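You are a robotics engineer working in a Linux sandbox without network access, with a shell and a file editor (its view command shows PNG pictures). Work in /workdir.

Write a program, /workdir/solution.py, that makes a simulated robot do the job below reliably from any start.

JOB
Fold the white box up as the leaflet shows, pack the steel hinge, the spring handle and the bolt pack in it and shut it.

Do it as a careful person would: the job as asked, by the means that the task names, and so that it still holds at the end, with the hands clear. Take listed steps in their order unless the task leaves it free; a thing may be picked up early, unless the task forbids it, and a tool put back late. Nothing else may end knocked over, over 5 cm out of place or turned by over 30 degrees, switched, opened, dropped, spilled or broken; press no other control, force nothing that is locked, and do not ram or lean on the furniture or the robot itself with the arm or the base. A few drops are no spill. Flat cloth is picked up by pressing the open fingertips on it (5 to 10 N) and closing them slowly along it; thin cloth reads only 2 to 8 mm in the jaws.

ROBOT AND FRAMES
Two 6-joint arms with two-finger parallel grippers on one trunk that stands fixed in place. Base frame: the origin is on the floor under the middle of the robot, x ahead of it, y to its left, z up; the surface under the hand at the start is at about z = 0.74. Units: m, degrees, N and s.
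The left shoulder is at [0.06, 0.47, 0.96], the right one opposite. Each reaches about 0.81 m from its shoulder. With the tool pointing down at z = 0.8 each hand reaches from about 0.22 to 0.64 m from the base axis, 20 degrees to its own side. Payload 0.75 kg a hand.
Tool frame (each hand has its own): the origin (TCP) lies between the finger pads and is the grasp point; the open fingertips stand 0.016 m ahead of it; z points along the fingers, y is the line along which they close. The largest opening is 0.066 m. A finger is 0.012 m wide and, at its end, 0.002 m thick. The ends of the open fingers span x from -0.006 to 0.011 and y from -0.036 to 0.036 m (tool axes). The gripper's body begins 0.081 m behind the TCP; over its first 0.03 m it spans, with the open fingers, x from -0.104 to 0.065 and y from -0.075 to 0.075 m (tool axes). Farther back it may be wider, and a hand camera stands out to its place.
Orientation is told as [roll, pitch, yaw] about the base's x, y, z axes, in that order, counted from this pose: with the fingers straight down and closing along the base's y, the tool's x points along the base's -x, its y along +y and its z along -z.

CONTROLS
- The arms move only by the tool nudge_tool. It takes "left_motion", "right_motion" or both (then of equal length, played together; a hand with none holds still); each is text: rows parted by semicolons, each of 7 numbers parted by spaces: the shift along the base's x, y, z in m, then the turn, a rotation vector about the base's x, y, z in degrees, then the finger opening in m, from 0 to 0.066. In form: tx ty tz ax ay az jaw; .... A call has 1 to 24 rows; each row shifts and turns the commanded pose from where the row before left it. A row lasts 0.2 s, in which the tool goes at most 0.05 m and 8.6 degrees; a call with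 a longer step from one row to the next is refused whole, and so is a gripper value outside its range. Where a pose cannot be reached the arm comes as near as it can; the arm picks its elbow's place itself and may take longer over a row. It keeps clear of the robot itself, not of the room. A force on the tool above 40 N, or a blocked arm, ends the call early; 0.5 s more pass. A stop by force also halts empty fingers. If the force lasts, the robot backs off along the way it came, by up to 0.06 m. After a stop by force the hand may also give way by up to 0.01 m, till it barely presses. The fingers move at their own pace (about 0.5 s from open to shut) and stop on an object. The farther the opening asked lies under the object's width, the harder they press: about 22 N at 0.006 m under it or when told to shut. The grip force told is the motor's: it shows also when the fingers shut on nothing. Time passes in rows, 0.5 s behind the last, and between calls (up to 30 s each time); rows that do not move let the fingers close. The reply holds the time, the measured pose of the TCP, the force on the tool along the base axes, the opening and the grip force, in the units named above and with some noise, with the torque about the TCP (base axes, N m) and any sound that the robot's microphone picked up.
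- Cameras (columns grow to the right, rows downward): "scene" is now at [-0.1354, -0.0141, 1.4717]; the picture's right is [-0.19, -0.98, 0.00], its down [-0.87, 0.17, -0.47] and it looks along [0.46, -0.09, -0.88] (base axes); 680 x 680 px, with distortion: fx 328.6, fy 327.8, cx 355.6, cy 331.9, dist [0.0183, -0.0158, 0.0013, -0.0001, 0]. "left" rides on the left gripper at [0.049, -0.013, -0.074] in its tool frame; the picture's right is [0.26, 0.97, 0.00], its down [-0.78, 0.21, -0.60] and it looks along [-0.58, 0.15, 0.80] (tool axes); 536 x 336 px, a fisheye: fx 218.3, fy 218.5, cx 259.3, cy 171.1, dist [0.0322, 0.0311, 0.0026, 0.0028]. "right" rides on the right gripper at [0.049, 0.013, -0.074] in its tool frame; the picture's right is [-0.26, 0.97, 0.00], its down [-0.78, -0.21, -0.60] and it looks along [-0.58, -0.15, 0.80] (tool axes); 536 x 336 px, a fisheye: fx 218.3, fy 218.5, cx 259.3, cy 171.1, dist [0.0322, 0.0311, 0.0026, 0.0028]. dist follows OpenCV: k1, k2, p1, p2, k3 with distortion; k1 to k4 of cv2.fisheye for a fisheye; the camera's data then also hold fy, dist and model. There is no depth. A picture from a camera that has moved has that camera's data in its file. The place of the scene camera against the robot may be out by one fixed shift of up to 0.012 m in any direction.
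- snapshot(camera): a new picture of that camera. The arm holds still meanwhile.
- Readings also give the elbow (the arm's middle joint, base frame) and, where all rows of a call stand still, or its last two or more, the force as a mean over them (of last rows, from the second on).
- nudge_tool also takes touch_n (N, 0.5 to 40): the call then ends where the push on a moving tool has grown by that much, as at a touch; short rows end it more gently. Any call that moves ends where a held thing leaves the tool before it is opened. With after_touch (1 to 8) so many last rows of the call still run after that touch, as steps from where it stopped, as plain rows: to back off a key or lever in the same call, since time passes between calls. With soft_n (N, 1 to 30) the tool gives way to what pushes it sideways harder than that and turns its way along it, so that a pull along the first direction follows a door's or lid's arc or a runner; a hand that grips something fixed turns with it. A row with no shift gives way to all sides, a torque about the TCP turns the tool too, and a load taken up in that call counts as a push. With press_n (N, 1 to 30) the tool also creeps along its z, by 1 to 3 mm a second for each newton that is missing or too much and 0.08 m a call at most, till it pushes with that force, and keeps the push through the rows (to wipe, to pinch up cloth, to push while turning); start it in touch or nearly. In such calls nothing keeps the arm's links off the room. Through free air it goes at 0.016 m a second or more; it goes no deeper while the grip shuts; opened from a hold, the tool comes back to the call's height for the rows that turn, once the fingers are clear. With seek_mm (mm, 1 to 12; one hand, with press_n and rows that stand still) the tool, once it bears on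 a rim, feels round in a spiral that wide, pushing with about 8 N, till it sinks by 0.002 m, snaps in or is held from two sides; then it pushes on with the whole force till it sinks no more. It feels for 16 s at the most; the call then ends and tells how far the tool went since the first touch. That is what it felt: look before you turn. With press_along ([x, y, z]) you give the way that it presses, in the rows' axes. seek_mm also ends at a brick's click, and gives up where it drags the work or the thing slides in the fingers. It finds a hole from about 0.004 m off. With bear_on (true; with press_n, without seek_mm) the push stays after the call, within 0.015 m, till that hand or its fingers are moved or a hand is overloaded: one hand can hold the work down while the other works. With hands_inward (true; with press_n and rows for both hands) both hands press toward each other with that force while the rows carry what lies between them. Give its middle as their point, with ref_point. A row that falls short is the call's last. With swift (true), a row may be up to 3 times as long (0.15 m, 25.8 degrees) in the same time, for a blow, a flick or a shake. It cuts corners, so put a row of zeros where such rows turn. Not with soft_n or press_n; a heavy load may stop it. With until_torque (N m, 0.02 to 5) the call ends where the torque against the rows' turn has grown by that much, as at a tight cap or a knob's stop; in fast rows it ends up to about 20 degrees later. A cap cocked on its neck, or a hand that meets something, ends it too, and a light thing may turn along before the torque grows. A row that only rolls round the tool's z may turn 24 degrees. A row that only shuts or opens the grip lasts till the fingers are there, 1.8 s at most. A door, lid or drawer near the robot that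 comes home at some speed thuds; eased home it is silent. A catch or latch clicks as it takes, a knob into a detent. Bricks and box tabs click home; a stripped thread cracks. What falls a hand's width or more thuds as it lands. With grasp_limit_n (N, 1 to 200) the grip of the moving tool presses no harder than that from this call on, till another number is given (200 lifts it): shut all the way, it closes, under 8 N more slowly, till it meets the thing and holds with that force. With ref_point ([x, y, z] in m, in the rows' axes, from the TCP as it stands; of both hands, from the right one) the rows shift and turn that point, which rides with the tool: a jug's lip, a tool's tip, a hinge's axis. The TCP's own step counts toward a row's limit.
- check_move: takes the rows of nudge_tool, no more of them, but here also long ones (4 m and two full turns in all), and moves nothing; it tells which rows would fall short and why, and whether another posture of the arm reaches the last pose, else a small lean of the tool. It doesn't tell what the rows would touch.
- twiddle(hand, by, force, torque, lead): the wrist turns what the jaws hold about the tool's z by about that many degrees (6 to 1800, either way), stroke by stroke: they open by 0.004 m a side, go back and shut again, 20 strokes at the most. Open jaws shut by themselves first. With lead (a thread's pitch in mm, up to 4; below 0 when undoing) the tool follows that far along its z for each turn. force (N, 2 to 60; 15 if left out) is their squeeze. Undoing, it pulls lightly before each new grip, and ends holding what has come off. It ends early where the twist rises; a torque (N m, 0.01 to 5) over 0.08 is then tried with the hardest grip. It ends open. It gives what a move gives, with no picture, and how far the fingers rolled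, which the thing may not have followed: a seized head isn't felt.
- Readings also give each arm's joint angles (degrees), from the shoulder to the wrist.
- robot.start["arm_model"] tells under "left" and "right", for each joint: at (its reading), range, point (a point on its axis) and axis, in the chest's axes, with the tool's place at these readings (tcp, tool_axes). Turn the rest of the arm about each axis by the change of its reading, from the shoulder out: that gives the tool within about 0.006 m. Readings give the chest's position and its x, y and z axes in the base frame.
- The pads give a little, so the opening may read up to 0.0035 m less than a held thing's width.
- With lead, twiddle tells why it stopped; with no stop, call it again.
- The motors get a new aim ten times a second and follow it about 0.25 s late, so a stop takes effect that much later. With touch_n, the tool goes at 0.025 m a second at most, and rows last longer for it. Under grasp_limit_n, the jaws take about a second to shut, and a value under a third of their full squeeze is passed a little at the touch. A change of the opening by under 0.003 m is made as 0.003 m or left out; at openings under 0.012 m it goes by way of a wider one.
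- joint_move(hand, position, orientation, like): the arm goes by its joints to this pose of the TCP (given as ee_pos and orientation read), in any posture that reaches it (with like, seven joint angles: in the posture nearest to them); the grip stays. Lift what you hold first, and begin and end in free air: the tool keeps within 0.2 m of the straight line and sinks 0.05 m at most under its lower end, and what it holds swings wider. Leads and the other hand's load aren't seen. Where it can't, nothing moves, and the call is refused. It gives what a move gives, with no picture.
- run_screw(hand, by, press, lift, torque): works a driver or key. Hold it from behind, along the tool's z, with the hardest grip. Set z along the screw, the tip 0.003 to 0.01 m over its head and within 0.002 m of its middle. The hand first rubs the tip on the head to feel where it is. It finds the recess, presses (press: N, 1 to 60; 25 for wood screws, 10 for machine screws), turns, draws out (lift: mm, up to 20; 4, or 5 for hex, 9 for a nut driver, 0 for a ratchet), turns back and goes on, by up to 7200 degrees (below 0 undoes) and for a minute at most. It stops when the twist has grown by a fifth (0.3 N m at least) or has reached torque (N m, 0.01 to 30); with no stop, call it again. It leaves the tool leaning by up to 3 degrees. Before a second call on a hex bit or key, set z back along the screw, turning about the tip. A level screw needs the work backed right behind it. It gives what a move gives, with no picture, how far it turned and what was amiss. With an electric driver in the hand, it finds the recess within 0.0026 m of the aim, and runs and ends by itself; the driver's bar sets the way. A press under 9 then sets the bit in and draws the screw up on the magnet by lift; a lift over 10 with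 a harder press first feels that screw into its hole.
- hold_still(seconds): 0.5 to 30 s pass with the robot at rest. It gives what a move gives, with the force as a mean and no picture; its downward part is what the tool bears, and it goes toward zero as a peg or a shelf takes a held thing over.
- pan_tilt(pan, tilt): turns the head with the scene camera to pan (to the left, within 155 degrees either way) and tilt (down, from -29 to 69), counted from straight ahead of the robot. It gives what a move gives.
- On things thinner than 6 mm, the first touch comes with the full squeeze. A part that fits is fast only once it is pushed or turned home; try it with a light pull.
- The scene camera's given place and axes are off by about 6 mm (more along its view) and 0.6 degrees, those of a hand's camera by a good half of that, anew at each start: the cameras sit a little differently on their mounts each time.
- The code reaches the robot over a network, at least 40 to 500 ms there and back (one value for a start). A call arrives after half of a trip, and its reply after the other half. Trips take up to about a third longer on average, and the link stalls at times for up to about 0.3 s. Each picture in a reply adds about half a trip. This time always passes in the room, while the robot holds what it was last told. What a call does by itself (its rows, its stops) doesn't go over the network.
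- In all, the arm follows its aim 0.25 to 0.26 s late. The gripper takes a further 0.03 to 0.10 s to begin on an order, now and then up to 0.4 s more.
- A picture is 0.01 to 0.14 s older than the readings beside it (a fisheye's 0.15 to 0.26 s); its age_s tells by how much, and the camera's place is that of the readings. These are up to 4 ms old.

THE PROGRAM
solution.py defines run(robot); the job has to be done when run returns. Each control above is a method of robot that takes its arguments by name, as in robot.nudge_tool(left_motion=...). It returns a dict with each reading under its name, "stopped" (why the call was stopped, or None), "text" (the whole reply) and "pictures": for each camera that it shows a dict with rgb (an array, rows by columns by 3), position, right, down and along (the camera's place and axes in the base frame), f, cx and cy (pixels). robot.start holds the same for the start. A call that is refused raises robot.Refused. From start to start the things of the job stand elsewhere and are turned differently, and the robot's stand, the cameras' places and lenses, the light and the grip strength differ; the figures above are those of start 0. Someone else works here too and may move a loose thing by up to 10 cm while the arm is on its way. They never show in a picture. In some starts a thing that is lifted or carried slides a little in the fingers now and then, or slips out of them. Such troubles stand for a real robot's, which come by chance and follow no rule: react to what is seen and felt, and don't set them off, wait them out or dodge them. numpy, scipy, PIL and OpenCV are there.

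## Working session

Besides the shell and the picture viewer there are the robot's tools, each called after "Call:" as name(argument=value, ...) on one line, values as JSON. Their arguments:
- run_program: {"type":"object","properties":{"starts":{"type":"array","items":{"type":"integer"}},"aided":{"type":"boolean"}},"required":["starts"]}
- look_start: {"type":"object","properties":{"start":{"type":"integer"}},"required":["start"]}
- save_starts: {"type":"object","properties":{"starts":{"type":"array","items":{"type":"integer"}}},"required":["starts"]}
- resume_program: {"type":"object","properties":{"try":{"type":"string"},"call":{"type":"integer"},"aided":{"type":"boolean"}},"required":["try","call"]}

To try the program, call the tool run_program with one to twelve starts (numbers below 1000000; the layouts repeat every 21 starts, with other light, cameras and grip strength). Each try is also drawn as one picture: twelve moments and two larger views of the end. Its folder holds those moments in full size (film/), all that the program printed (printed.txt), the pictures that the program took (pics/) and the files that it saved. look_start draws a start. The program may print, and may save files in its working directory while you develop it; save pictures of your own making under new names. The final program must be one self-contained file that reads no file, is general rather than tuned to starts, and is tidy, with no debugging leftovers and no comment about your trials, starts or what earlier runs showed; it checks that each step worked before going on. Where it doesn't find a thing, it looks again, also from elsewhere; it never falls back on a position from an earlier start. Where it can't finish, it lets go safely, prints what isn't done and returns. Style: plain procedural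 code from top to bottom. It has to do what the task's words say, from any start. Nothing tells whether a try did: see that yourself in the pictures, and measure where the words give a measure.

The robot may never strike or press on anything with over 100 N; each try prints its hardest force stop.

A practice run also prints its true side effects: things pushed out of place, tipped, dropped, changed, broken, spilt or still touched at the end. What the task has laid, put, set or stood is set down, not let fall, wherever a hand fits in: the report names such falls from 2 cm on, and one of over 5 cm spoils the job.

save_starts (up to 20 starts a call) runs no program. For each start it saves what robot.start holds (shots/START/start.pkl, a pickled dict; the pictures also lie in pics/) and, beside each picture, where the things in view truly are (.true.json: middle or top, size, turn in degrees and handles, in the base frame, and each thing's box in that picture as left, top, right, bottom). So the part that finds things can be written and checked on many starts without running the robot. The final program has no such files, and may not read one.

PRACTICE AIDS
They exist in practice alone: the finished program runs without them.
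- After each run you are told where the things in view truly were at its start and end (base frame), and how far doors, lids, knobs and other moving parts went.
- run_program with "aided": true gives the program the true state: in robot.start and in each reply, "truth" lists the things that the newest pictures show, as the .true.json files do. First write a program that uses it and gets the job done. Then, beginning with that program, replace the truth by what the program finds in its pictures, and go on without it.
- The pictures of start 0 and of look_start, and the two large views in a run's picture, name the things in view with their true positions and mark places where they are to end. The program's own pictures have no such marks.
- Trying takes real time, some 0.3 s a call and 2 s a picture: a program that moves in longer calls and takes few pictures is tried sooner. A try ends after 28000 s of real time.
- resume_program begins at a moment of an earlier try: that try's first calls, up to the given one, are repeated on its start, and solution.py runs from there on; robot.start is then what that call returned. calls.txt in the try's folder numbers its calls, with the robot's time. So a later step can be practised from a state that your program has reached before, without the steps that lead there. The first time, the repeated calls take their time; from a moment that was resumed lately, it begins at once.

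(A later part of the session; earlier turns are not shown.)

```bash
cd /workdir/dev; sed -n 330,540p d_fold.py; cat z_run.py; cat dbg2.py; cat mk2.py; cat tr.sh; cat x1.py
```

```text
    anchor()
    go(right=finger(-375, 90))
    move(right=finger(-360, 20), step=15)
    move(left=[tipped(5), tipped(11)], turn=3)
    move(right=finger(-305, 20), step=15)
    move(left=[tipped(8), tipped(4), tipped(0), on_front_wall(z=10)], right=[arc(angle, 222) for angle in (10, 15, 20, 25)], step=15)
    move(right=[arc(angle, 222 - angle / 5) for angle in range(35, 96, 10)], step=20)
    move(right=[finger(-40, 198), finger(-12, 188)], step=15)
    wait(CREASE_TIME)
    move(right=[finger(-80, 205), finger(-150, 200), finger(-230, 185), finger(-300, 200, 35)], step=20)
    stand_by('right')
    look(LID_SCAN)
    return S['folds']['back wall'] > 25


def crease_wing(side):
    """Pinch a wing from the lid's free end, lift the lid by it to where the wrist turns well, and bend the wing in."""
    def pinch(lid, angle, jaw=0, back=0):
        _, along, inward = lid_axes(*lifted)
        out = np.array([0, SIDES[side] * cos(angle), 0]) + inward * sin(angle)
        crease, way, _ = lid_axes(*lid)
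        return pointing(crease + (112 + back) * way + (0, SIDES[side] * 82.5, 0) + 27 * out, -along, np.cross(along, out), jaw)

    resting, lifted, first = (S['folds']['back wall'], S['folds']['lid']), (50, 14), bend_of(side + ' wing')
    go(right=pinch(resting, first, 60, 105))
    move(right=pinch(resting, first, 60), step=15)
    set_jaw('right', 0)
    move(right=[pinch(lifted, angle) for angle in np.linspace(first, 115, 10)], step=10)
    wait(CREASE_TIME)
    move(right=[pinch(lifted, angle) for angle in np.linspace(115, 60, 5)] + [pinch(resting, 60)], step=10)
    set_jaw('right', 25)
    move(right=pinch(resting, 60, 25, 105), step=20)


def crease_wings():
    wings = [side + ' wing' for side in SIDES]
    look(LID_SCAN, *({wing: ANY_FOLD} for wing in wings))
    anchor()
    for side in ('far', 'near'):
        if S['folds'][side + ' wing'] < 45:
            crease_wing(side)
    stand_by('right')
    S['folds'].update(dict.fromkeys(wings, 60))
    look(LID_SCAN, *({wing: ANY_FOLD} for wing in wings))
    return all(S['folds'][wing] >= 45 for wing in wings)


def crease_flap():
    """Bend the flap in, and the lid back meanwhile, so that the hand stays clear of the tray."""
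    def pinch(lowered, angle, jaw=0, back=0):
        crease, along, inward = lid_axes(S['folds']['back wall'] - 18 * lowered, S['folds']['lid'] - 12 * lowered)
        out = along * cos(angle) + inward * sin(angle)
        way = -out * cos(20) + (0, sin(20), 0)
        return pointing(crease + 153 * along + 18 * out - back * way, way, np.cross((0, 1, 0), out), jaw)

    look(LID_SCAN, {'flap': ANY_FOLD})
    anchor()
    first = bend_of('flap')
    go(right=pinch(0, first, 60, 60))
    move(right=pinch(0, first, 60), step=15)
    set_jaw('right', 0)
    move(right=[pinch(part, first + (100 - first) * part) for part in np.linspace(0, 1, 11)], step=10)
    wait(CREASE_TIME)
    move(right=[pinch(1 - part, 100 - 45 * part) for part in np.linspace(0, 1, 6)], step=10)
    set_jaw('right', 30)
    move(right=pinch(0, 55, 30, 50), step=20)
    set_jaw('left', 30)
    move(left=on_front_wall(30, 90), step=15)
    S['anchored'] = False
    stand_by(*HANDS)
    S['folds']['flap'] = 54
    look(LID_SCAN, {'flap': ANY_FOLD})
    return S['folds']['flap'] >= 35


# ---------------------------------------------------------------- packing

def free_slots(name, packed):
    """Places in the tray for a part: the handle along the back wall, the others side by side before it."""
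    if name == 'spring handle':
        slots = [(-34, y, turn) for y in (0, -10, -19, 15) for turn in (90, 270)]
    else:
        taken = [in_box_axes(S['parts'][other][0])[1] for other in packed if other != 'spring handle']
        aside = 35 if name == 'steel hinge' else 27
        slots = [(21, y, turn) for y in (-aside, aside) if all(y * other < 0 for other in taken) for turn in (0, 180)]
    return [(box_point((x, y, 0)), S['box'][1] + turn) for x, y, turn in slots]


def in_tray(name):
    x, y, _ = in_box_axes(part_corners(name, S['parts'][name])).T
    return -82 < x.min() and x.max() < 68 and np.abs(y).max() < 76


def pack():
    """Set the parts in the tray one by one, until all are seen to lie there."""
    for _ in range(7):
        view = look(LID_SCAN)
        for name in PARTS:
            find_part(name, view)
        packed = [name for name in PARTS if in_tray(name)]
        if len(packed) == len(PARTS):
            return True
        plans = [(name, *plan_carry(name, dict.fromkeys(HANDS, free_slots(name, packed))))
                 for name in PARTS if name not in packed]
        *plan, least = max(plans, key=lambda plan: min(plan[-1], 1))
        if least < -8:
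            raise RuntimeError(f'the {plan[0]} is out of reach')
        carry_part(*plan, 3, 75)
    return False


# ---------------------------------------------------------------- shutting

def behind_lid(wall, lid, out, inside=-1.5, lean=45):
    """The shut fingers so many mm out from the lid's crease and inside of its plane."""
    crease, along, inward = lid_axes(wall, lid)
    x, _, z = crease + out * along + inside * inward
    return at(x, -25, z, (lean, 12), -90)


def on_wing(side, wall, lid, out, away=0):
    """The open jaws astride the lid's side edge: one finger behind the lid, the other so many mm outside the wing."""
    crease, along, inward = lid_axes(wall, lid)
    sy = SIDES[side]
    outward, slant = np.array([0, sy, 0]), min(68, 186 - wall - lid) if side == 'near' else 126 - wall - lid
    across, deep = outward * cos(22) + inward * sin(22), inward * cos(22) - outward * sin(22)
    depth = (OPEN * sin(22) - 1.5 - away) / cos(22) - 6 * sin(slant)
    point = crease + (105 + 5 * sy) * along + (82.5 + out) * outward + depth * deep - OPEN / 2 * across
    return pointing(point, cos(slant) * deep - sin(slant) * along, across, OPEN)


def on_flap(lid, out, jaw, depth, away=0):
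    """One fingertip on the lid so many mm from its crease, the other at that depth outside the flap."""
    crease, along, inward = lid_axes(90, lid)
    tilt = np.degrees(np.arcsin(depth / jaw))
    across, deep = along * cos(tilt) + inward * sin(tilt), inward * cos(tilt) - along * sin(tilt)
    point = crease + (0, 10, 0) + out * along - (1.5 + away) * inward + jaw / 2 * across
    return pointing(point, cos(15) * deep - (0, sin(15), 0), across, jaw)


def lid_slope():
    return 180 - S['folds']['back wall'] - S['folds']['lid']


def tucked_in(*names):
    """Measure the lowered lid, and whether these of its flap and wings hang inside the tray or stick out over it."""
    view = look({'back wall': (88, 84), 'lid': np.arange(30, 97, 3), 'flap': (94, 66, 54, 40)})
    resting = min(72, 18 + 5 * lid_slope())
    for name in names:
        outside = resting - np.array((0, 9, 18)) if name == 'flap' else (40, 25)
        S['folds'].update(scan_folds(view, {name: (92, *outside)}))
    return all(S['folds'][name] > 90 for name in names)


def tuck_wings():
    """Lift the lid from behind, squeeze both wings in by its corners and lower it till they are between the sides."""
    def both(*places):
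        return {'left': [on_wing('near', *place) for place in places], 'right': [on_wing('far', *place) for place in places]}

    look(LID_SCAN)
    approach(left=on_wing('near', 88, 18, 125, 25), right=behind_lid(25, 10, 225, 30, 52))
    move(right=[behind_lid(25, 10, 205, -35, 52), behind_lid(25, 10, 135, -25, 52)], step=20)
    move(right=[behind_lid(wall, 12, 135, -10, 52) for wall in (45, 60, 75)], step=20)
    move(right=[behind_lid(88, 15, 125), behind_lid(92, 22, 115)], step=20)
    wait(CREASE_TIME / 2)
    move(right=behind_lid(75, 14, 115, -25), step=20)
    go(right=on_wing('far', 75, 14, 35, 25))
    move(right=[on_wing('far', 75, 14, 35), on_wing('far', 88, 18, 35)], step=15)
    move(left=on_wing('near', 88, 18, 35, 25), step=20)
    for place in (88, 18, 35), (88, 18, 5), (88, 18, -22), (91, 26, -22), (91, 34, -22), (91, 42, -22), (91, 52, -20), (91, 62, -10):
        move(**both(place), step=10)
    move(**both((91, 62, 20, 5), (91, 62, 30, 40), (91, 62, 50, 80)), step=12)
    stand_by(*HANDS)
    S['folds'].update({'near wing': 90, 'far wing': 90, 'near back ear': 90, 'far back ear': 90})
    look({'back wall': np.arange(24, 93, 4), 'lid': np.arange(0, 81, 4)})
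    return lid_slope() < 45


def tuck_flap():
    """Squeeze the flap in by the lid's front edge and lower it behind the front wall; the other hand backs the box."""
    def backing(x, z=22):
        return at(x, -10, z, (30, 15), -90)

    tucked_in('flap')
    first = np.clip(87 - lid_slope(), 56, 74)
    approach(left=on_flap(first, 130, OPEN, 24, 50), right=backing(-125, 70))
    move(left=on_flap(first, 126, OPEN, 24, 12), right=[backing(-110), backing(-88)], step=12)
    for lid, *place, x in ((60, 124, OPEN, 24, -86), (61, 116, 52, 23, -82), (62, 108, 40, 22, -78), (64, 99, 38, 21, -75),
                      (70, 99, 38, 21, -75), (77, 99, 38, 21, -75), (84, 100, 38, 21, -76), (85, 103, OPEN, 17, -88)):
        move(left=on_flap(max(lid, first), *place), right=backing(x), step=8, turn=5, rest=1)
    move(left=on_flap(88, 106, OPEN, 8), right=backing(-120, 60), step=12, turn=4)
    move(left=on_flap(88, 120, OPEN, 8, 70), right=backing(-150, 120), step=15)
    stand_by(*HANDS)
    return tucked_in('flap') and lid_slope() < 16


def press_lid():
    def finger(z):
        return at(45, 0, z, (-10, -15), 0)

    approach(left=finger(110))
    move(left=[finger(80), finger(55)], step=8)
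    wait(CREASE_TIME)
    move(left=finger(120), step=15)
    stand_by('left')
    return tucked_in('flap', 'near wing', 'far wing') and lid_slope() < 4

# ---------------------------------------------------------------- the job

STEPS = [('measure the blank', first_survey), ('clear the way', clear_the_way), ('bring the blank to the edge', tow),
         ('measure the blank there', second_survey), ('raise the far side', raise_far_side),
         ('raise the near side', raise_near_side), ('fold the front ears in', fold_front_ears),
         ('fold the back ears in', fold_back_ears), ('crease the inner wall', crease_inner_wall),
         ('raise the front wall', raise_front_wall), ('roll the inner wall over', roll_front),
         ('raise the back wall', raise_back_wall), ('fold the wings', crease_wings), ('fold the flap', crease_flap),
         ('pack the parts', pack), ('tuck the wings in', tuck_wings),
         ('tuck the flap in', tuck_flap), ('press the lid shut', press_lid)]


def given_place(picture):
    u, _, v = np.linalg.svd([picture['right'], picture['down'], picture['along']])
    return u @ v, np.array(picture['position'], float)


def begin(robot):
    S.clear()
    S.update(robot=robot, reply=robot.start, heard=[], told={}, aim={}, way={}, wood={}, parts={}, surveys=[],
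             errors={'left': np.zeros(16), 'right': np.zeros(16), 'scene': np.zeros(6)},
             mount={'scene': given_place(robot.start['pictures']['scene'])},
             box=(on_table(0.1, 0.4), 45.0), folds=dict.fromkeys(PANELS, 0.0), end=0.64, anchored=False)
    for hand in HANDS:
        (tcp, tool), (axes, eye) = reading(hand), given_place(robot.start['pictures'][hand])
        S['mount'][hand] = axes @ tool, (eye - tcp) @ tool
        S['aim'][hand] = tcp, tool, OPEN
    for hand in HANDS:
        settle(hand)


def carry_out(task, step):
    """Try a step until its own check says that it has worked."""
    for _ in range(3):
        try:
            if step():
                return True
            print(f'It did not yet work to {task}.')
        except (RuntimeError, S['robot'].Refused) as trouble:
            print(f'Trouble while trying to {task}: {trouble}')
        let_go()
    return False


def run(robot):
    begin(robot)
    for number, (task, step) in enumerate(STEPS):
        if not carry_out(task, step):
            print('Not done:', '; '.join(task for task, _ in STEPS[number:]))
            return
    print('The box is folded, packed and shut.')


import pickle, base64, traceback, time
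T = {}; LOG = []; STATES = {}; D = {'calls': 0}
SHORT = {'right side': 'RS', 'left side': 'LS', 'right front ear': 'RF', 'left front ear': 'LF', 'right back ear': 'RB', 'left back ear': 'LB', 'front wall': 'FW', 'wall top': 'WT', 'inner wall': 'IW', 'back wall': 'BW', 'lid': 'LID', 'left lid wing': 'LW', 'right lid wing': 'RW', 'lid flap': 'FL'}
MINE = dict(zip(['near side', 'far side', 'near front ear', 'far front ear', 'near back ear', 'far back ear', 'front wall', 'wall top', 'inner wall', 'back wall', 'lid', 'far wing', 'near wing', 'flap'], SHORT.values()))
def fmt(v, f='%.0f'): return ','.join(f % x for x in np.ravel(v))
def light(): return {k: v for k, v in S.items() if k not in ('robot', 'reply', 'surveys')}
def slim(r): return {k: v for k, v in r.items() if k not in ('pictures', 'text', 'truth', 'arm_model')}
class Proxy:
    def __init__(s, r): s.r = r; s.start = r.start; s.Refused = r.Refused
    def __getattr__(s, k):
        def f(**kw):
            rep = getattr(s.r, k)(**kw); D['calls'] += 1
            for t in rep.get('truth', []): T[t['name'].replace('white box ', '')] = t
            if k == 'snapshot': LOG.append({'snap': kw['camera'], 'n': D['calls'], 'step': D.get('step'), 'pic': rep['pictures'][kw['camera']], 'rep': slim(S['reply']), 'T': dict(T), 'S': pickle.dumps(light())})
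            else:
                odd = [l[:160] for l in rep['text'].split('\n') if l and not l.startswith(('clock', 'left_', 'right_', 'chest', 'head', 'stops so far')) and 'joints allow' not in l]
                if odd: print('   !!', D['calls'], odd)
            return rep
        return f
def true_box():
    t = T['white box']; return np.array([*t['centre'][:2], 0.74]), wrap(t['yaw'] - 90.0)
def tstate():
    if 'white box' not in T: return ''
    c, a = true_box()
    return 's%.0f n%.0f a%.0f%s ' % (*(1000 * np.array(table_place(c))), a, ' TILT%s' % T['white box']['tilt'] if T['white box']['tilt'] else '') + ' '.join('%s%.0f' % (v, T[k]['now']) for k, v in SHORT.items() if k in T and abs(T[k]['now']) > 1.5)
def hook(name, after):
    f = globals()[name]
    def g(*a, **k):
        r = f(*a, **k); after(r, *a, **k); return r
    globals()[name] = g
TRUE = {n: k for n, v in MINE.items() for k, w in SHORT.items() if v == w}
def on_look(r, *scans, **k):
    e = ''; notes = []
    if 'white box' in T:
        off = offset_from(true_box())
        if D['step'] in ('first_survey', 'clear_the_way', 'tow', 'second_survey'): S['base'] = off
        e = fmt(off - S['base'])
        if CHEAT and np.abs(off - S['base']).max() > 6:
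            c, a = true_box(); S['box'] = c + on_table(*S['base'][:2] / 1000) - on_table(0, 0), a + S['base'][2]; e += ' BADBOX'
    for n in [n for sc in scans for n in sc]:
        t = T.get(TRUE[n], {}).get('now'); bad = t is not None and abs(t - S['folds'][n]) > 10
        if len(scans[0].get(n, 'xx')) == 1: continue
        notes.append('%s~%.0f%s' % (MINE[n], S['folds'][n], '(BAD)' if bad else ''))
        if bad and CHEAT: S['folds'][n] = t
    line = '%3d look %s %s %s | %s' % (D['calls'], r['camera'][0], e, ' '.join(notes), tstate())
    if line[4:] != D.get('lastlook'): print(line)
    D['lastlook'] = line[4:]
def on_move(r, left=None, right=None, **k):
    s = '%3d   %s' % (D['calls'], tstate())
    for h, p in zip(HANDS, (left, right)):
        if p:
            tcp, R = actual(h); a = S['box'][1]
            s += ' | %s %s e %s F %s j%.0f L%.0f' % (h[0], fmt(in_box_axes(tcp + TIP * R[:, 2])), fmt(rz(-a) @ (tcp - S['aim'][h][0]) * 1000), fmt(rz(-a) @ S['reply'][h + '_contact_force']), opening(h), np.degrees(np.arcsin((rz(-a) @ R[:, 2])[0])))
    D.setdefault('trace', []).append(s)
def on_cal(r):
    S['base'] = offset_from(true_box()) if 'white box' in T else 0
    print('    cal views', [len(seen) for _, seen in S['surveys']], 'base', fmt(S['base'], '%.1f'), 'edge %.3f' % S.get('edge', 0))
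def on_carry(r, name, hand, turn, lean, goal, *a):
    style = (turn, lean)
    t = T.get(name); print('%3d carry %s %s %s to %s' % (D['calls'], name, hand, style, fmt(1000 * np.array(table_place(goal[0])))), 'was off ' + fmt((np.array(t['centre'][:2]) - goal[0][:2]) * 1000) if t else '')
hook('look', on_look); hook('move', on_move); hook('calibrate', on_cal); hook('carry_part', on_carry)
_print = print
def print(*a):
    t = ' '.join(map(str, a))
    if any(k in t for k in ('BAD', 'Trouble', 'did not', 'FAILED', 'end ', 'Error', 'stopped', 'thud', 'While')): _print(t[:230].replace('(the readings are from after the stop); the commanded pose is now the measured one', ''))
    D.setdefault('trace', []).append('## ' + ' '.join(map(str, a)))
def run(robot):
    robot = Proxy(robot); names = [f.__name__ for _, f in STEPS]; todo = STAGES or names
    try:
        if RESUME:
            S.update(pickle.loads(base64.b64decode(RESUME[1][min(RESUME[1], key=lambda c: abs(c - robot.start['clock']))]))); D['calls'] = S.pop('calls'); S.update(robot=robot, reply=robot.start, surveys=[])
            todo = STAGES or names[names.index(RESUME[0]):]
        else: begin(robot)
        for name in todo:
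            STATES[name] = pickle.dumps(dict(light(), calls=D['calls'])); D['step'] = name; print('==', name, D['calls'])
            if not carry_out(name, globals()[name]): print('FAILED', name); break
        STATES['end'] = pickle.dumps(dict(light(), calls=D['calls']))
    except Exception: print(traceback.format_exc()[-900:])
    print('end', D['calls'], tstate(), ' '.join(S['heard']))
    pickle.dump(LOG, open('log.pkl', 'wb')); pickle.dump(STATES, open('states.pkl', 'wb')); open('trace.txt', 'w').write('\n'.join(D.get('trace', [])))
    if not RESUME: pickle.dump([(b, [({k: v for k, v in view.items() if not (isinstance(v, np.ndarray) and v.ndim == 2)}, m) for view, m in seen]) for b, seen in S['surveys']], open('surveys.pkl', 'wb'))

def on_front(r): print('%3d front %s | %s' % (D['calls'], [S['folds'][k] for k in ('front wall', 'wall top', 'inner wall')], tstate()) + ('' if abs(r[0] - T['front wall']['now']) < 15 and abs(r[1] - T['wall top']['now']) < 20 else ' BAD'))
hook('measure_front', on_front)
#!/usr/bin/env python3
"""mk2.py [-r RUN[@call],RUN.. STAGE] [-t stage,stage] [-f final] [-x extra.py]"""
import sys,pickle,base64,glob,py_compile,argparse
a=argparse.ArgumentParser();a.add_argument('-r',nargs=2);a.add_argument('-t');a.add_argument('-f',action='store_true');a.add_argument('-x');a.add_argument('-c',action='store_true');a=a.parse_args()
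src=''.join(open('/workdir/dev/'+f).read() for f in ['a_kin.py','b_see.py','c_job.py','d_fold.py','z_run.py']+([a.x] if a.x else [])+([] if a.f else ['dbg2.py']))
if not a.f:
    res=None
    if a.r:
        res=(a.r[1],{})
        for run in a.r[0].split(','):
            run,_,call=run.partition('@'); d=sorted(glob.glob('/workdir/runs/%s*'%run))[0]
            if call: st=pickle.dumps(dict(pickle.loads([e for e in pickle.load(open(d+'/log.pkl','rb')) if e['n']==int(call)][0]['S']),calls=int(call)))
            else:
                sts=pickle.load(open(d+'/states.pkl','rb')); st=sts[a.r[1]] if a.r[1] in sts else sts['end']
            n=pickle.loads(st)['calls']; clock=[float(l.split()[1]) for l in open(d+'/calls.txt') if l.split()[0]==str(n)][0]
            res[1][clock]=base64.b64encode(st).decode(); print('try',d.split('/')[-1],'call',n,clock)
    src+='\nCHEAT = %r'%a.c
    src+='\nRESUME = %r\nSTAGES = %r\n'%(res,a.t.split(',') if a.t else None)
open('/workdir/solution.py','w').write(src); py_compile.compile('/workdir/solution.py',doraise=True)
#!/bin/bash
# tr.sh RUN [from-pattern] [lines] : compact trace
for d in /workdir/runs/$1*; do echo "=== $(basename $d)"; awk -v pat="${2:-.}" '$0~pat{p=1} p' $d/trace.txt | head -${3:-60} | sed -E 's/ RB[0-9]+ LB[0-9]+//; s/ +/ /g; s/ \| r [^|]*$/&/' | cut -c1-${4:-150}; done

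def carry_out(task, step):
    try:
        if step():
            return True
        print(f'It did not yet work to {task}.')
    except (RuntimeError, S['robot'].Refused) as trouble:
        print(f'Trouble while trying to {task}: {trouble}')
    let_go()
    return False
```

```bash
cd /workdir/dev; cat b_see.py
```

```text
# ---------------------------------------------------------------- the box's shape

def strip(x0, y0, x1, y1):
    return [(x0, -y0), (x1, -y1), (x1, y1), (x0, y0)]


def list_panels():
    """For each panel: what it hangs on, a point of that crease, the way out from it, its outline when flat."""
    tab = [(191.5, 31), (194.5, 33), (194.5, 62), (191.5, 64), (191.5, 82), (141.5, 82)]
    panels = {
        'base': (None, (0, 0), (1, 0), strip(-81.5, 86.5, 81.5, 86.5)),
        'front wall': ('base', (81.5, 0), (1, 0), strip(81.5, 86.5, 134.5, 86.5)),
        'wall top': ('front wall', (134.5, 0), (1, 0), strip(134.5, 84.5, 141.5, 84.5)),
        'inner wall': ('wall top', (141.5, 0), (1, 0), [(x, -y) for x, y in tab[::-1]] + tab),
        'back wall': ('base', (-81.5, 0), (-1, 0), strip(-81.5, 86.5, -134.5, 86.5)),
        'lid': ('back wall', (-134.5, 0), (-1, 0), strip(-134.5, 82.5, -287.5, 82.5)),
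        'flap': ('lid', (-287.5, 0), (-1, 0), strip(-287.5, 80, -331.5, 68))}
    ear = np.array([(78.3, 89.5), (136.8, 89.5), (136.8, 128), (118, 138), (78.3, 138)])
    wall = np.array([(78.3, 86.5), (78.3, 139.5), (-78.3, 139.5), (-78.3, 86.5)])
    wing = np.array([(-140, 82.5), (-146, 100), (-165, 116), (-190, 127), (-264, 127), (-283, 82.5)])
    for side, sy in SIDES.items():
        panels[side + ' side'] = ('base', (0, 86.5 * sy), (0, sy), wall * (1, sy))
        panels[side + ' wing'] = ('lid', (0, 82.5 * sy), (0, sy), wing * (1, sy))
        for end, sx in ENDS.items():
            panels[f'{side} {end} ear'] = (side + ' side', (78.3 * sx, 0), (sx, 0), ear * (sx, sy))
    return panels


def draw_blank():
    """The flat blank in half millimetres, each panel by its number from 1 on."""
    sheet = np.zeros((600, 1120), np.uint8)
    for number, outline in OUTLINES:
        cv2.fillPoly(sheet, [np.round((outline + SHEET_ORIGIN) * 2).astype(np.int32)], number + 1)
    for slot in SLOTS:
        cv2.fillPoly(sheet, [np.round((slot + SHEET_ORIGIN) * 2).astype(np.int32)], 0)
    return sheet


def panel_at(points):
    column, row = np.moveaxis(np.clip((points[..., :2] + SHEET_ORIGIN) * 2 + 0.5, 0, (1119, 599)).astype(int), -1, 0)
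    return SHEET[row, column].astype(int) - 1


def sample_edges():
    """Points along all edges: their panel, place on the flat blank, way out, and whether the edge is a cut."""
    samples = []
    for number, outline in OUTLINES + [(0, slot) for slot in SLOTS]:
        for a, b in zip(outline, np.roll(outline, -1, 0)):
            length = np.linalg.norm(b - a)
            out = np.array([b[1] - a[1], a[0] - b[0]]) / length
            for part in (np.arange(length // 7) + 0.5) / max(length // 7, 1):
                point = a + (b - a) * part
                way = out if panel_at(point - 1.2 * out) == number else -out
                samples.append((number, (*point, 1.5), (*way, 0), panel_at(point + 1.2 * way) < 0))
    return [np.array(column) for column in zip(*samples)]


SIDES = {'near': 1, 'far': -1}
ENDS = {'front': 1, 'back': -1}
PANELS = list_panels()
NUMBER = {name: number for number, name in enumerate(PANELS)}
ALL_PANELS = range(len(PANELS))
OUTLINES = [(NUMBER[name], np.array(panel[3], float)) for name, panel in PANELS.items()]
SLOTS = [np.array([(72.3, 29.5), (76.8, 29.5), (76.8, 65.5), (72.3, 65.5)]) * (1, sy) for sy in (1, -1)]
SHEET_ORIGIN = np.array([350, 150])
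SHEET = draw_blank()
EDGE_PANEL, EDGE_POINT, EDGE_OUT, EDGE_CUT = sample_edges()


def panel_frames(frame, folds):
    """Turn and shift that take each panel from the flat blank (mm) to the base frame (mm)."""
    turns, shifts = [frame[1]], [1000 * frame[0]]
    for name, (parent, crease, out, _) in list(PANELS.items())[1:]:
        fold, crease = rot((out[1], -out[0], 0), folds[name]), np.array([*crease, 1.5])
        turns.append(turns[NUMBER[parent]] @ fold)
        shifts.append(shifts[NUMBER[parent]] + turns[NUMBER[parent]] @ (crease - fold @ crease))
    return np.array(turns), np.array(shifts)


def placed(frames, panel, flat):
    return (np.einsum('...ij,...j->...i', frames[0][panel], flat) + frames[1][panel]) / 1000


def first_hit(frames, eye, points):
    """How far beyond each point (mm; negative before it) the line of sight first meets the card."""
    turns, shifts = frames
    start = np.einsum('kji,kj->ki', turns, 1000 * eye - shifts)[:, None]
    rays = 1000 * (points - eye) @ turns
    part = (1.5 - start[..., 2]) / (rays[..., 2] + 1e-9)
    hit = (panel_at(start + part[..., None] * rays) == np.arange(len(turns))[:, None]) & (part > 0)
    return (np.where(hit, part, np.inf).min(0) - 1) * np.linalg.norm(rays[0], axis=1)


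def hanging_on(names):
    """The numbers of these panels and of all that hang on them."""
    names = set(names)
    for name, panel in PANELS.items():
        if panel[0] in names:
            names.add(name)
    return [NUMBER[name] for name in names]


def level_frame(box):
    return box[0], rz(box[1])


# ---------------------------------------------------------------- pictures

def corrected(axes, eye, errors):
    return Rotation.from_rotvec(errors[:3], degrees=True).as_matrix() @ axes, eye + errors[3:] / 1000


def camera_place(view, errors):
    """A camera's axes (as rows) and place, given the errors of its arm and its mount."""
    camera = view['camera']
    if camera == 'scene':
        return corrected(*S['mount'][camera], errors)
    tcp, tool = forward(camera, view['joints'] + joint_error(errors, view['load']))
    axes, eye = corrected(*S['mount'][camera], errors[10:])
    return axes @ tool.T, tcp + tool @ eye


def project(view, points, place=None):
    axes, eye = place or view['place']
    x, y, z = np.moveaxis((points - eye) @ axes.T, -1, 0)
    k = view['dist']
    if view['model'] == 'fisheye':
        off_axis = np.hypot(x, y) + 1e-9
        angle = np.arctan2(off_axis, z)
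        scale = angle * np.polyval([k[3], k[2], k[1], k[0], 1], angle ** 2) / off_axis
        u, v = x * scale, y * scale
    else:
        x, y = x / z, y / z
        r2 = np.minimum(x * x + y * y, 3)
        scale = np.polyval([k[4], k[1], k[0], 1], r2)
        u = x * scale + 2 * k[2] * x * y + k[3] * (r2 + 2 * x * x)
        v = y * scale + 2 * k[3] * x * y + k[2] * (r2 + 2 * y * y)
    return np.stack([u * view['f'] + view['cx'], v * view['fy'] + view['cy']], -1)


def sample(image, pixels):
    return map_coordinates(image, [pixels[..., 1], pixels[..., 0]], order=1, output=np.float32)


def robot_mask(view):
    """The pixels of the scene camera that the arms or the robot's deck may cover."""
    mask = np.zeros(view['rgb'].shape[:2], np.uint8)
    for hand in HANDS:
        middles, radii = balls(hand, true_joints(hand), opening(hand))
        sizes = view['f'] * (radii + 0.008) / ((middles - view['place'][1]) @ view['place'][0][2])
        for pixel, size in zip(project(view, middles), sizes):
            cv2.circle(mask, tuple(int(v) for v in pixel), int(size + 1), 1, -1)
    deck = [(DECK_FRONT + 0.008, y, DECK_TOP) for y in np.linspace(-0.7, 0.5, 9)] + [(0, 0.5, DECK_TOP), (0, -0.7, DECK_TOP)]
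    return cv2.fillPoly(mask, [project(view, np.array(deck)).astype(np.int32)], 1) > 0


def finger_mask(view):
    """The pixels of a hand's camera that show the robot or lie outside its lens's circle."""
    rows, columns = np.indices(view['dark'].shape)
    _, blobs = cv2.connectedComponents(cv2.morphologyEx(view['dark'].astype(np.uint8), cv2.MORPH_OPEN, disc(5)))
    rim = np.hypot(columns - view['cx'], rows - view['cy']) > 245
    joined = np.isin(blobs, np.r_[blobs[rim], blobs[0], blobs[-1]]) & (blobs > 0)
    return rim | (cv2.dilate(joined.astype(np.uint8), disc(7)) > 0)


def wood_colour(view, colour):
    """The table's colour in this camera, from the brownest part of where the table is."""
    pixels = project(view, on_table(*np.mgrid[0:0.6:0.006, 0.23:0.6:0.006]))
    seen = np.stack([sample(colour[..., k], pixels).ravel() for k in range(3)], -1)
    seen = seen[seen[:, 0] > 0.4 * np.percentile(seen[:, 0], 90)]
    tint = np.log(seen[:, 2] / seen[:, 0])
    return np.median(seen[np.abs(tint - np.percentile(tint, 20)) < 0.12], 0)


def interpret(picture, camera):
    """The picture with its camera's place and with maps of what its pixels show."""
    view = dict(picture, camera=camera, rgb=np.asarray(picture['rgb']))
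    if camera != 'scene':
        view['joints'] = inverse(camera, *reading(camera))
        view['load'] = gravity(camera, view['joints'])
    view['place'] = camera_place(view, S['errors'][camera])
    colour = cv2.GaussianBlur(view['rgb'].astype(np.float32), (0, 0), 0.8) + 4
    if camera not in S['wood']:
        S['wood'][camera] = wood_colour(view, colour)
    red, green, blue = np.moveaxis(np.log(colour / S['wood'][camera]), -1, 0)
    view['tint'] = blue - red
    view['blue'] = cv2.GaussianBlur(view['rgb'][..., 2].astype(np.float32), (0, 0), 0.5) + 4
    view['card'] = (view['tint'] > 0.2) & (blue > (-0.1 if camera == 'scene' else 0.4))
    view['yellow'] = (view['tint'] < -0.5) & (green > -0.4)
    view['wood'] = (np.abs(view['tint']) < 0.2) & (red > -0.7)
    view['dark'] = (red < -0.35) & (view['tint'] > 0.12) | (red < -0.9)
    view['clear'] = ~(robot_mask(view) if camera == 'scene' else finger_mask(view))
    return view


def take(camera):
    return interpret(S['robot'].snapshot(camera=camera)['pictures'][camera], camera)


def strongest_fall(image, pixels, normals, window, allowed):
    """Along each normal, the allowed place where the image falls most, and whether it is a distinct one."""
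    offsets = np.arange(-window - 0.5, window + 0.6, 0.5)
    line = pixels[:, None] + offsets[:, None] * normals[:, None]
    inside, outside = sample(image, line - normals[:, None]), sample(image, line + normals[:, None])
    fall = inside - outside
    peak = (fall[:, 1:-1] >= fall[:, :-2]) & (fall[:, 1:-1] > fall[:, 2:]) & (fall > 0.07 * (inside + outside))[:, 1:-1]
    peak &= allowed(line - 2 * normals[:, None], line + 2 * normals[:, None])[:, 1:-1]
    best = 1 + (peak * fall[:, 1:-1] * (2 - np.abs(offsets[1:-1]) / window)).argmax(1)
    before, top, after = (fall[np.arange(len(best)), best + k] for k in (-1, 0, 1))
    fine = 0.25 * (before - after) / np.minimum(before - 2 * top + after, -1e-6)
    return pixels + (offsets[best] + fine)[:, None] * normals, peak.any(1)


def level_plane(middle, reach, cell, height):
    offsets = np.arange(-reach, reach + 1, cell) / 1000
    return np.stack(np.broadcast_arrays(middle[0] + offsets, middle[1] + offsets[:, None], TABLE + height / 1000), -1)


def disc(size):
    return cv2.getStructuringElement(cv2.MORPH_ELLIPSE, (int(size) | 1,) * 2)


def best_match(plane, marks, cell, shapes):
    """Where in the plane and at which heading a shape best covers the marks, and how well (1 at the most)."""
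    best = (-np.inf,)
    for heading, polygons in shapes:
        half = int((max(np.abs(polygon).max() for polygon in polygons) + 14) / cell)
        fine = np.zeros((6 * half + 3,) * 2, np.uint8)
        for polygon in polygons:
            cv2.fillPoly(fine, [np.round(8 * (3 * (polygon / cell + half) + 1)).astype(np.int32)], 1, shift=3)
        body = cv2.resize(fine.astype(np.float32), (2 * half + 1,) * 2, interpolation=cv2.INTER_AREA)
        rim = cv2.dilate(body, disc(24 / cell)) - body
        pattern = 0.6 * body / body.sum() - 0.4 * rim / rim.sum()
        scores = cv2.matchTemplate(np.pad(marks.astype(np.float32), half), pattern, cv2.TM_CCORR)
        _, score, _, (i, j) = cv2.minMaxLoc(scores)
        best = max(best, (score, plane[j, i, 0], plane[j, i, 1], heading))
    return (np.array([best[1], best[2], TABLE]), best[3]), best[0]


def shadow(eye, points, middle, height):
    """Points as seen from the eye on a level plane, in mm from a place in that plane."""
    part = (eye[2] - TABLE - height / 1000) / np.maximum(eye[2] - points[:, 2:], 0.02)
    return 1000 * (eye + (points - eye) * part - middle)[:, :2]


# ---------------------------------------------------------------- finding the box

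def seek_box(view, box, reach, turn):
    """The box's rough place within reach mm and turn degrees of a guess, and how well it fits there."""
    shapes = []
    for heading in box[1] + np.arange(-turn, turn + 1, 2.5):
        frames = panel_frames((box[0], rz(heading)), S['folds'])
        corners = [placed(frames, number, np.c_[outline, np.full(len(outline), 1.5)]) for number, outline in OUTLINES]
        shapes.append((heading, [shadow(view['place'][1], points, box[0], 2) for points in corners]))
    plane = level_plane(box[0], reach + 340, 4, 2)
    marks = sample((2.0 * view['card'] - 1) * view['clear'], project(view, plane))
    along, across = table_place(plane)
    return best_match(plane, marks * (across < 0.64) * (along < S['end']), 4, shapes)[0]


def visible_edges(view, frames, panels):
    """The edge points of these panels that the view shows, and whether card lies behind them."""
    eye = view['place'][1]
    chosen = np.isin(EDGE_PANEL, panels)
    panel, flat, cut = EDGE_PANEL[chosen], EDGE_POINT[chosen], EDGE_CUT[chosen]
    out, face = np.einsum('nij,nj->ni', frames[0][panel], EDGE_OUT[chosen]), frames[0][panel][..., 2]
    middle = placed(frames, panel, flat)
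    sight = middle - eye
    across = unit(np.cross(np.cross(out, face), sight))
    probe = across * np.sign((across * out).sum(1, keepdims=True)) * np.linalg.norm(sight, axis=1)[:, None] / view['f']
    flat = flat - 1.5 * UP * np.sign((sight * face).sum(1, keepdims=True))
    point = placed(frames, panel, flat)
    pixel = project(view, point)
    normal = unit(project(view, point + probe) - pixel)
    hits = first_hit(frames, eye, np.concatenate([middle + k * probe for k in (0, -2.5, 1.2, 2.5)])).reshape(4, -1)
    backed = np.isfinite(hits[2:]).any(0)
    lined = cut & ((out * unit(sight)).sum(1) < -0.35)
    shown = (hits[0] > -7) & np.isfinite(hits[1]) & (lined | ~backed) & (sample(view['clear'], pixel) > 0.99)
    return panel[shown], flat[shown], pixel[shown], normal[shown], backed[shown]


def match_outline(view, frames, panels, window):
    """Points of the box's outline, each with the card's edge next to it in the picture; also how many were sought."""
    def card_ends(inner, outer):
        return (sample(view['card'], inner) > 0.5) & (sample(~view['card'] & view['clear'], outer) > 0.5)

    panel, flat, pixel, normal, backed = visible_edges(view, frames, panels)
    target, found = strongest_fall(view['blue'], pixel, normal, window, card_ends)
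    found &= ~backed
    return (panel[found], flat[found], target[found], normal[found]), np.count_nonzero(~backed)


def misses(view, frames, matches, place=None):
    panel, flat, target, normal = matches
    return ((project(view, placed(frames, panel, flat), place) - target) * normal).sum(1)


def fit_box(view, box, panels, free=(), windows=(5, 3, 2), level=True):
    """Draw the model onto the picture's edges. Gives the place, the folds, the edges that fit, and their share."""
    def state(x):
        tilt = Rotation.from_rotvec(x[3:6], degrees=True).as_matrix()
        folds = {**S['folds'], **{name: S['folds'][name] + change for name, change in zip(free, x[6:])}}
        return (box[0] + x[:3] / 1000, tilt @ rz(box[1])), folds

    doubt = np.array(([30, 30, 0.01, 0.01, 0.01, 10] if level else [30, 30, 30, 10, 10, 10]) + [20] * len(free))
    x = np.zeros(len(doubt))
    for window in windows:
        matches, sought = match_outline(view, panel_frames(*state(x)), panels, window)
        x = least_squares(lambda x: np.r_[misses(view, panel_frames(*state(x)), matches), x / doubt], x,
                          loss='cauchy', f_scale=window / 4, x_scale=doubt, max_nfev=15).x
    good = np.abs(misses(view, panel_frames(*state(x)), matches)) < 1
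    found = np.r_[box[0][:2] + x[:2] / 1000, TABLE], box[1] + x[5]
    return found, state(x)[1], tuple(part[good] for part in matches), good.sum() / max(sought, 30)


def edge_evidence(view, folds):
    """How much more speaks for than against the box's edges lying where these folds put them.

    Against other card, a cut edge shows as a line of its brown core.
    """
    _, _, pixel, normal, backed = visible_edges(view, panel_frames(level_frame(S['box']), folds), ALL_PANELS)
    across = pixel + np.array([-2, -1, 0, 0.7, 1.4, 2.7])[:, None, None] * normal
    tint, blue = sample(view['tint'], across), sample(view['blue'], across)
    card = sample(view['card'], across)
    line = card[5] * ((tint[0] + tint[5]) / 2 - tint[2:5].min(0)) / 0.08
    step = np.maximum((tint[1] - tint[4]) / 0.35, np.log(blue[1] / (blue[4] + 1e-3) + 1e-3) / 0.9)
    return (card[0] * np.where(backed, 3 * np.clip(line, 0, 1), 2 * np.clip(step, 0, 1)) - 1 - 0.4 * backed).sum()


def scan_folds(view, ranges):
    """The angles, out of a range for each named fold, that best suit the view."""
    grid = np.stack(np.meshgrid(*ranges.values()), -1).reshape(-1, len(ranges))
    scores = [edge_evidence(view, {**S['folds'], **dict(zip(ranges, angles))}) for angles in grid]
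    return dict(zip(ranges, grid[np.argmax(scores)].astype(float)))


# ---------------------------------------------------------------- calibration on the flat blank

# The outline of an open fingertip as the hand's camera sees it, in tool axes (mm).
FINGERTIP = np.array([(11.5, 42.9, 0), (9.1, 33.3, 16), (-0.9, 33, 15.3), (-6.3, 34.4, 0)])

# How far off these are apt to be: joints (degrees), their give (degrees per N m), a camera's axes and place (mm).
ARM_DOUBT = np.array([1.5, 1.5, 1.5, 2.5, 2.5, 2.5, 0.1, 0.25, 2, 2, 0.35, 0.35, 0.35, 4, 4, 4])
SCENE_DOUBT = np.array([0.6, 0.6, 0.6, 8, 8, 8])


def finger_misses(hand, matches, errors):
    view, points, target, normal = matches
    return ((project(view, points, corrected(*S['mount'][hand], errors)) - target) * normal).sum(1)


def match_fingers(hand, views):
    """The open fingertips' outline, found where all of a hand's pictures are dark."""
    image = np.max([cv2.GaussianBlur(view['rgb'][..., 0].astype(np.float32), (0, 0), 0.6) for view in views], 0) + 4
    lines = [np.linspace(a, b, 8)[1:-1] for a, b in zip(FINGERTIP, FINGERTIP[1:])]
    lines = np.array([line * (1, side, 1) for side in (1, -1) for line in lines]) / 1000
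    points, shift = lines.reshape(-1, 3), np.zeros(3)
    for window in (20, 12, 6, 3, 2):
        place = corrected(*S['mount'][hand], np.r_[0, 0, 0, shift])
        pixel = project(views[0], lines, place)
        normal = unit(pixel[:, -1] - pixel[:, 0])[:, ::-1] * (1, -1)
        inward = pixel.reshape(2, -1, 2).mean(1).repeat(3, 0) - pixel.mean(1)
        normal = (normal * np.sign((normal * inward).sum(1, keepdims=True))).repeat(6, 0)
        target, found = strongest_fall(image, pixel.reshape(-1, 2), normal, window,
                                       lambda bright, dark: sample(image, bright) > 1.6 * sample(image, dark))
        matches = views[0], points[found], target[found], normal[found]
        shift = least_squares(lambda x: np.r_[finger_misses(hand, matches, np.r_[0, 0, 0, x]), x / 6], shift,
                              loss='cauchy', f_scale=window / 4).x
    return matches


def match_blank(view):
    """The flat blank's edges in a view whose camera may be well off its given place; None if they don't fit."""
    box = seek_box(view, S['box'], 50, 10)
    _, _, matches, share = fit_box(view, box, ALL_PANELS, windows=(14, 8, 4, 2, 2), level=False)
    return matches if share > 0.45 and len(matches[0]) > 40 else None


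def calibrate():
    """Fit the errors of arms and cameras, and the blank's place in each survey, to all the surveys' pictures."""
    surveys = S['surveys']
    fingers = {hand: match_fingers(hand, [view for _, seen in surveys for view, _ in seen if view['camera'] == hand])
               for hand in HANDS}

    def state(x):
        places = [(box[0] + (dx / 1000, dy / 1000, 0), box[1] + turn)
                  for (box, _), (dx, dy, turn) in zip(surveys, x[38:].reshape(-1, 3))]
        return {'left': x[:16], 'right': x[16:32], 'scene': x[32:38]}, places

    def residuals(x):
        errors, places = state(x)
        parts = [x / doubt] + [finger_misses(hand, fingers[hand], errors[hand][10:]) for hand in HANDS]
        for (middle, heading), (_, seen) in zip(places, surveys):
            for view, (_, flat, target, normal) in seen:
                place = camera_place(view, errors[view['camera']])
                pixel = project(view, middle + flat @ rz(heading).T / 1000, place)
                parts.append(((pixel - target) * normal).sum(1) * (1.5 if view['camera'] == 'scene' else 0.4))
        return np.concatenate(parts)

    doubt = np.r_[ARM_DOUBT, ARM_DOUBT, SCENE_DOUBT, [40, 40, 5] * len(surveys)]
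    x = least_squares(residuals, np.zeros(len(doubt)), loss='soft_l1', x_scale=doubt, max_nfev=25).x
    S['errors'], places = state(x)
    S['box'] = places[-1]


# ---------------------------------------------------------------- finding the table and the parts

# For each part: its length and width, the height of its outline, and the width at which it is gripped (mm).
PARTS = {'spring handle': (100, 24, 22, 22), 'steel hinge': (70, 50, 7, 16), 'bolt pack': (55, 40, 20, 40)}
TABLE_THICKNESS = 0.025


def measure_table(view):
    """How far across the table's near edge lies, and how far along its end."""
    along, across = np.mgrid[0.2:0.85:0.002, 0.1:0.6:0.002]
    top = sample(view['wood'], project(view, on_table(along, across))) > 0.5
    side = sample(view['wood'], project(view, on_table(along, across, -TABLE_THICKNESS))) > 0.5
    top, side = (cv2.morphologyEx(wood.astype(np.uint8), cv2.MORPH_OPEN, np.ones((7, 7))) for wood in (top, side))
    if side[50:200].any(1).mean() < 0.5:
        raise RuntimeError('the table is not in sight')
    S['edge'] = np.percentile(across[0][side[50:200].argmax(1)][side[50:200].any(1)], 35)
    S['end'] = np.median(along[-1, 0] - 0.002 * top[::-1, 70:].argmax(0))


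def part_corners(name, place):
    length, width, height, _ = PARTS[name]
    corners = [(x * length, y * width, z * height) for x in (-0.5, 0, 0.5) for y in (-0.5, 0.5) for z in (0, 1)]
    return place[0] + np.array(corners) @ rz(place[1]).T / 1000


def part_marks(view, name, plane, cell, on_card):
    """From 1 where the plane looks like that part to -1 where it doesn't; 0 where the view can't tell."""
    def blobs(marks, gaps, size=0):
        marks = cv2.morphologyEx(np.float32(marks), cv2.MORPH_CLOSE, disc(gaps / cell))
        return cv2.morphologyEx(marks, cv2.MORPH_OPEN, disc(size / cell))

    pixels = project(view, plane)
    dark, yellow, blue = (sample(view[key], pixels) for key in ('dark', 'yellow', 'blue'))
    card = first_hit(panel_frames(level_frame(S['box']), S['folds']), view['place'][1], plane.reshape(-1, 3))
    card = card.reshape(plane.shape[:2])
    if name != 'spring handle':
        marks = blobs(yellow, 14) if name == 'bolt pack' else blobs(dark, 8)
        marks, known = marks - blobs(marks, 0, 80), card > -8
    elif on_card:
        marks = blobs(blue < 0.65 * cv2.dilate(blue, disc(20 / cell)), 9)
        known = (card > -8) & np.isfinite(card) & (cv2.dilate(blobs(dark + yellow, 8, 32), disc(8 / cell)) < 0.5)
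    else:
        marks = blobs(sample(view['tint'] > 0.17, pixels), 5)
        marks, known = marks - blobs(marks, 0, 38), cv2.erode(np.uint8(np.isinf(card)), disc(10 / cell))
    along, across = table_place(plane)
    return (2 * marks - 1) * known * sample(view['clear'], pixels) * (across > S['edge'] - 0.04) * (across < 0.66) * (along < S['end'])


def seek_part(view, name, near, reach):
    """A part's middle and the heading of its long axis within about reach mm of a place; None if it isn't there."""
    height, best = PARTS[name][2] / 2, (0.5, None)
    for on_card in (False, True) if name == 'spring handle' else (False,):
        found = near, 0.0
        for cell, headings, around in ((3, np.arange(0, 180, 9), reach), (1.2, np.arange(-9, 10, 1.5), 10)):
            shapes = []
            for heading in found[1] + headings:
                outline = shadow(view['place'][1], part_corners(name, (found[0], heading)), found[0], height)
                # Only the middle of the shiny handle stands out, for its flanks mirror what it lies on.
                if name == 'spring handle':
                    outline = np.array(strip(-42, 9, 42, 9) if on_card else strip(-48, 7, 48, 7)) @ rz(heading)[:2, :2].T
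                shapes.append((heading, [cv2.convexHull(outline.astype(np.float32))[:, 0]]))
            plane = level_plane(found[0], around + 70, cell, height)
            found, score = best_match(plane, part_marks(view, name, plane, cell, on_card), cell, shapes)
        S.setdefault('score', []).append(score)
        best = max(best, (score, found), key=lambda match: match[0])
    return best[1]
```

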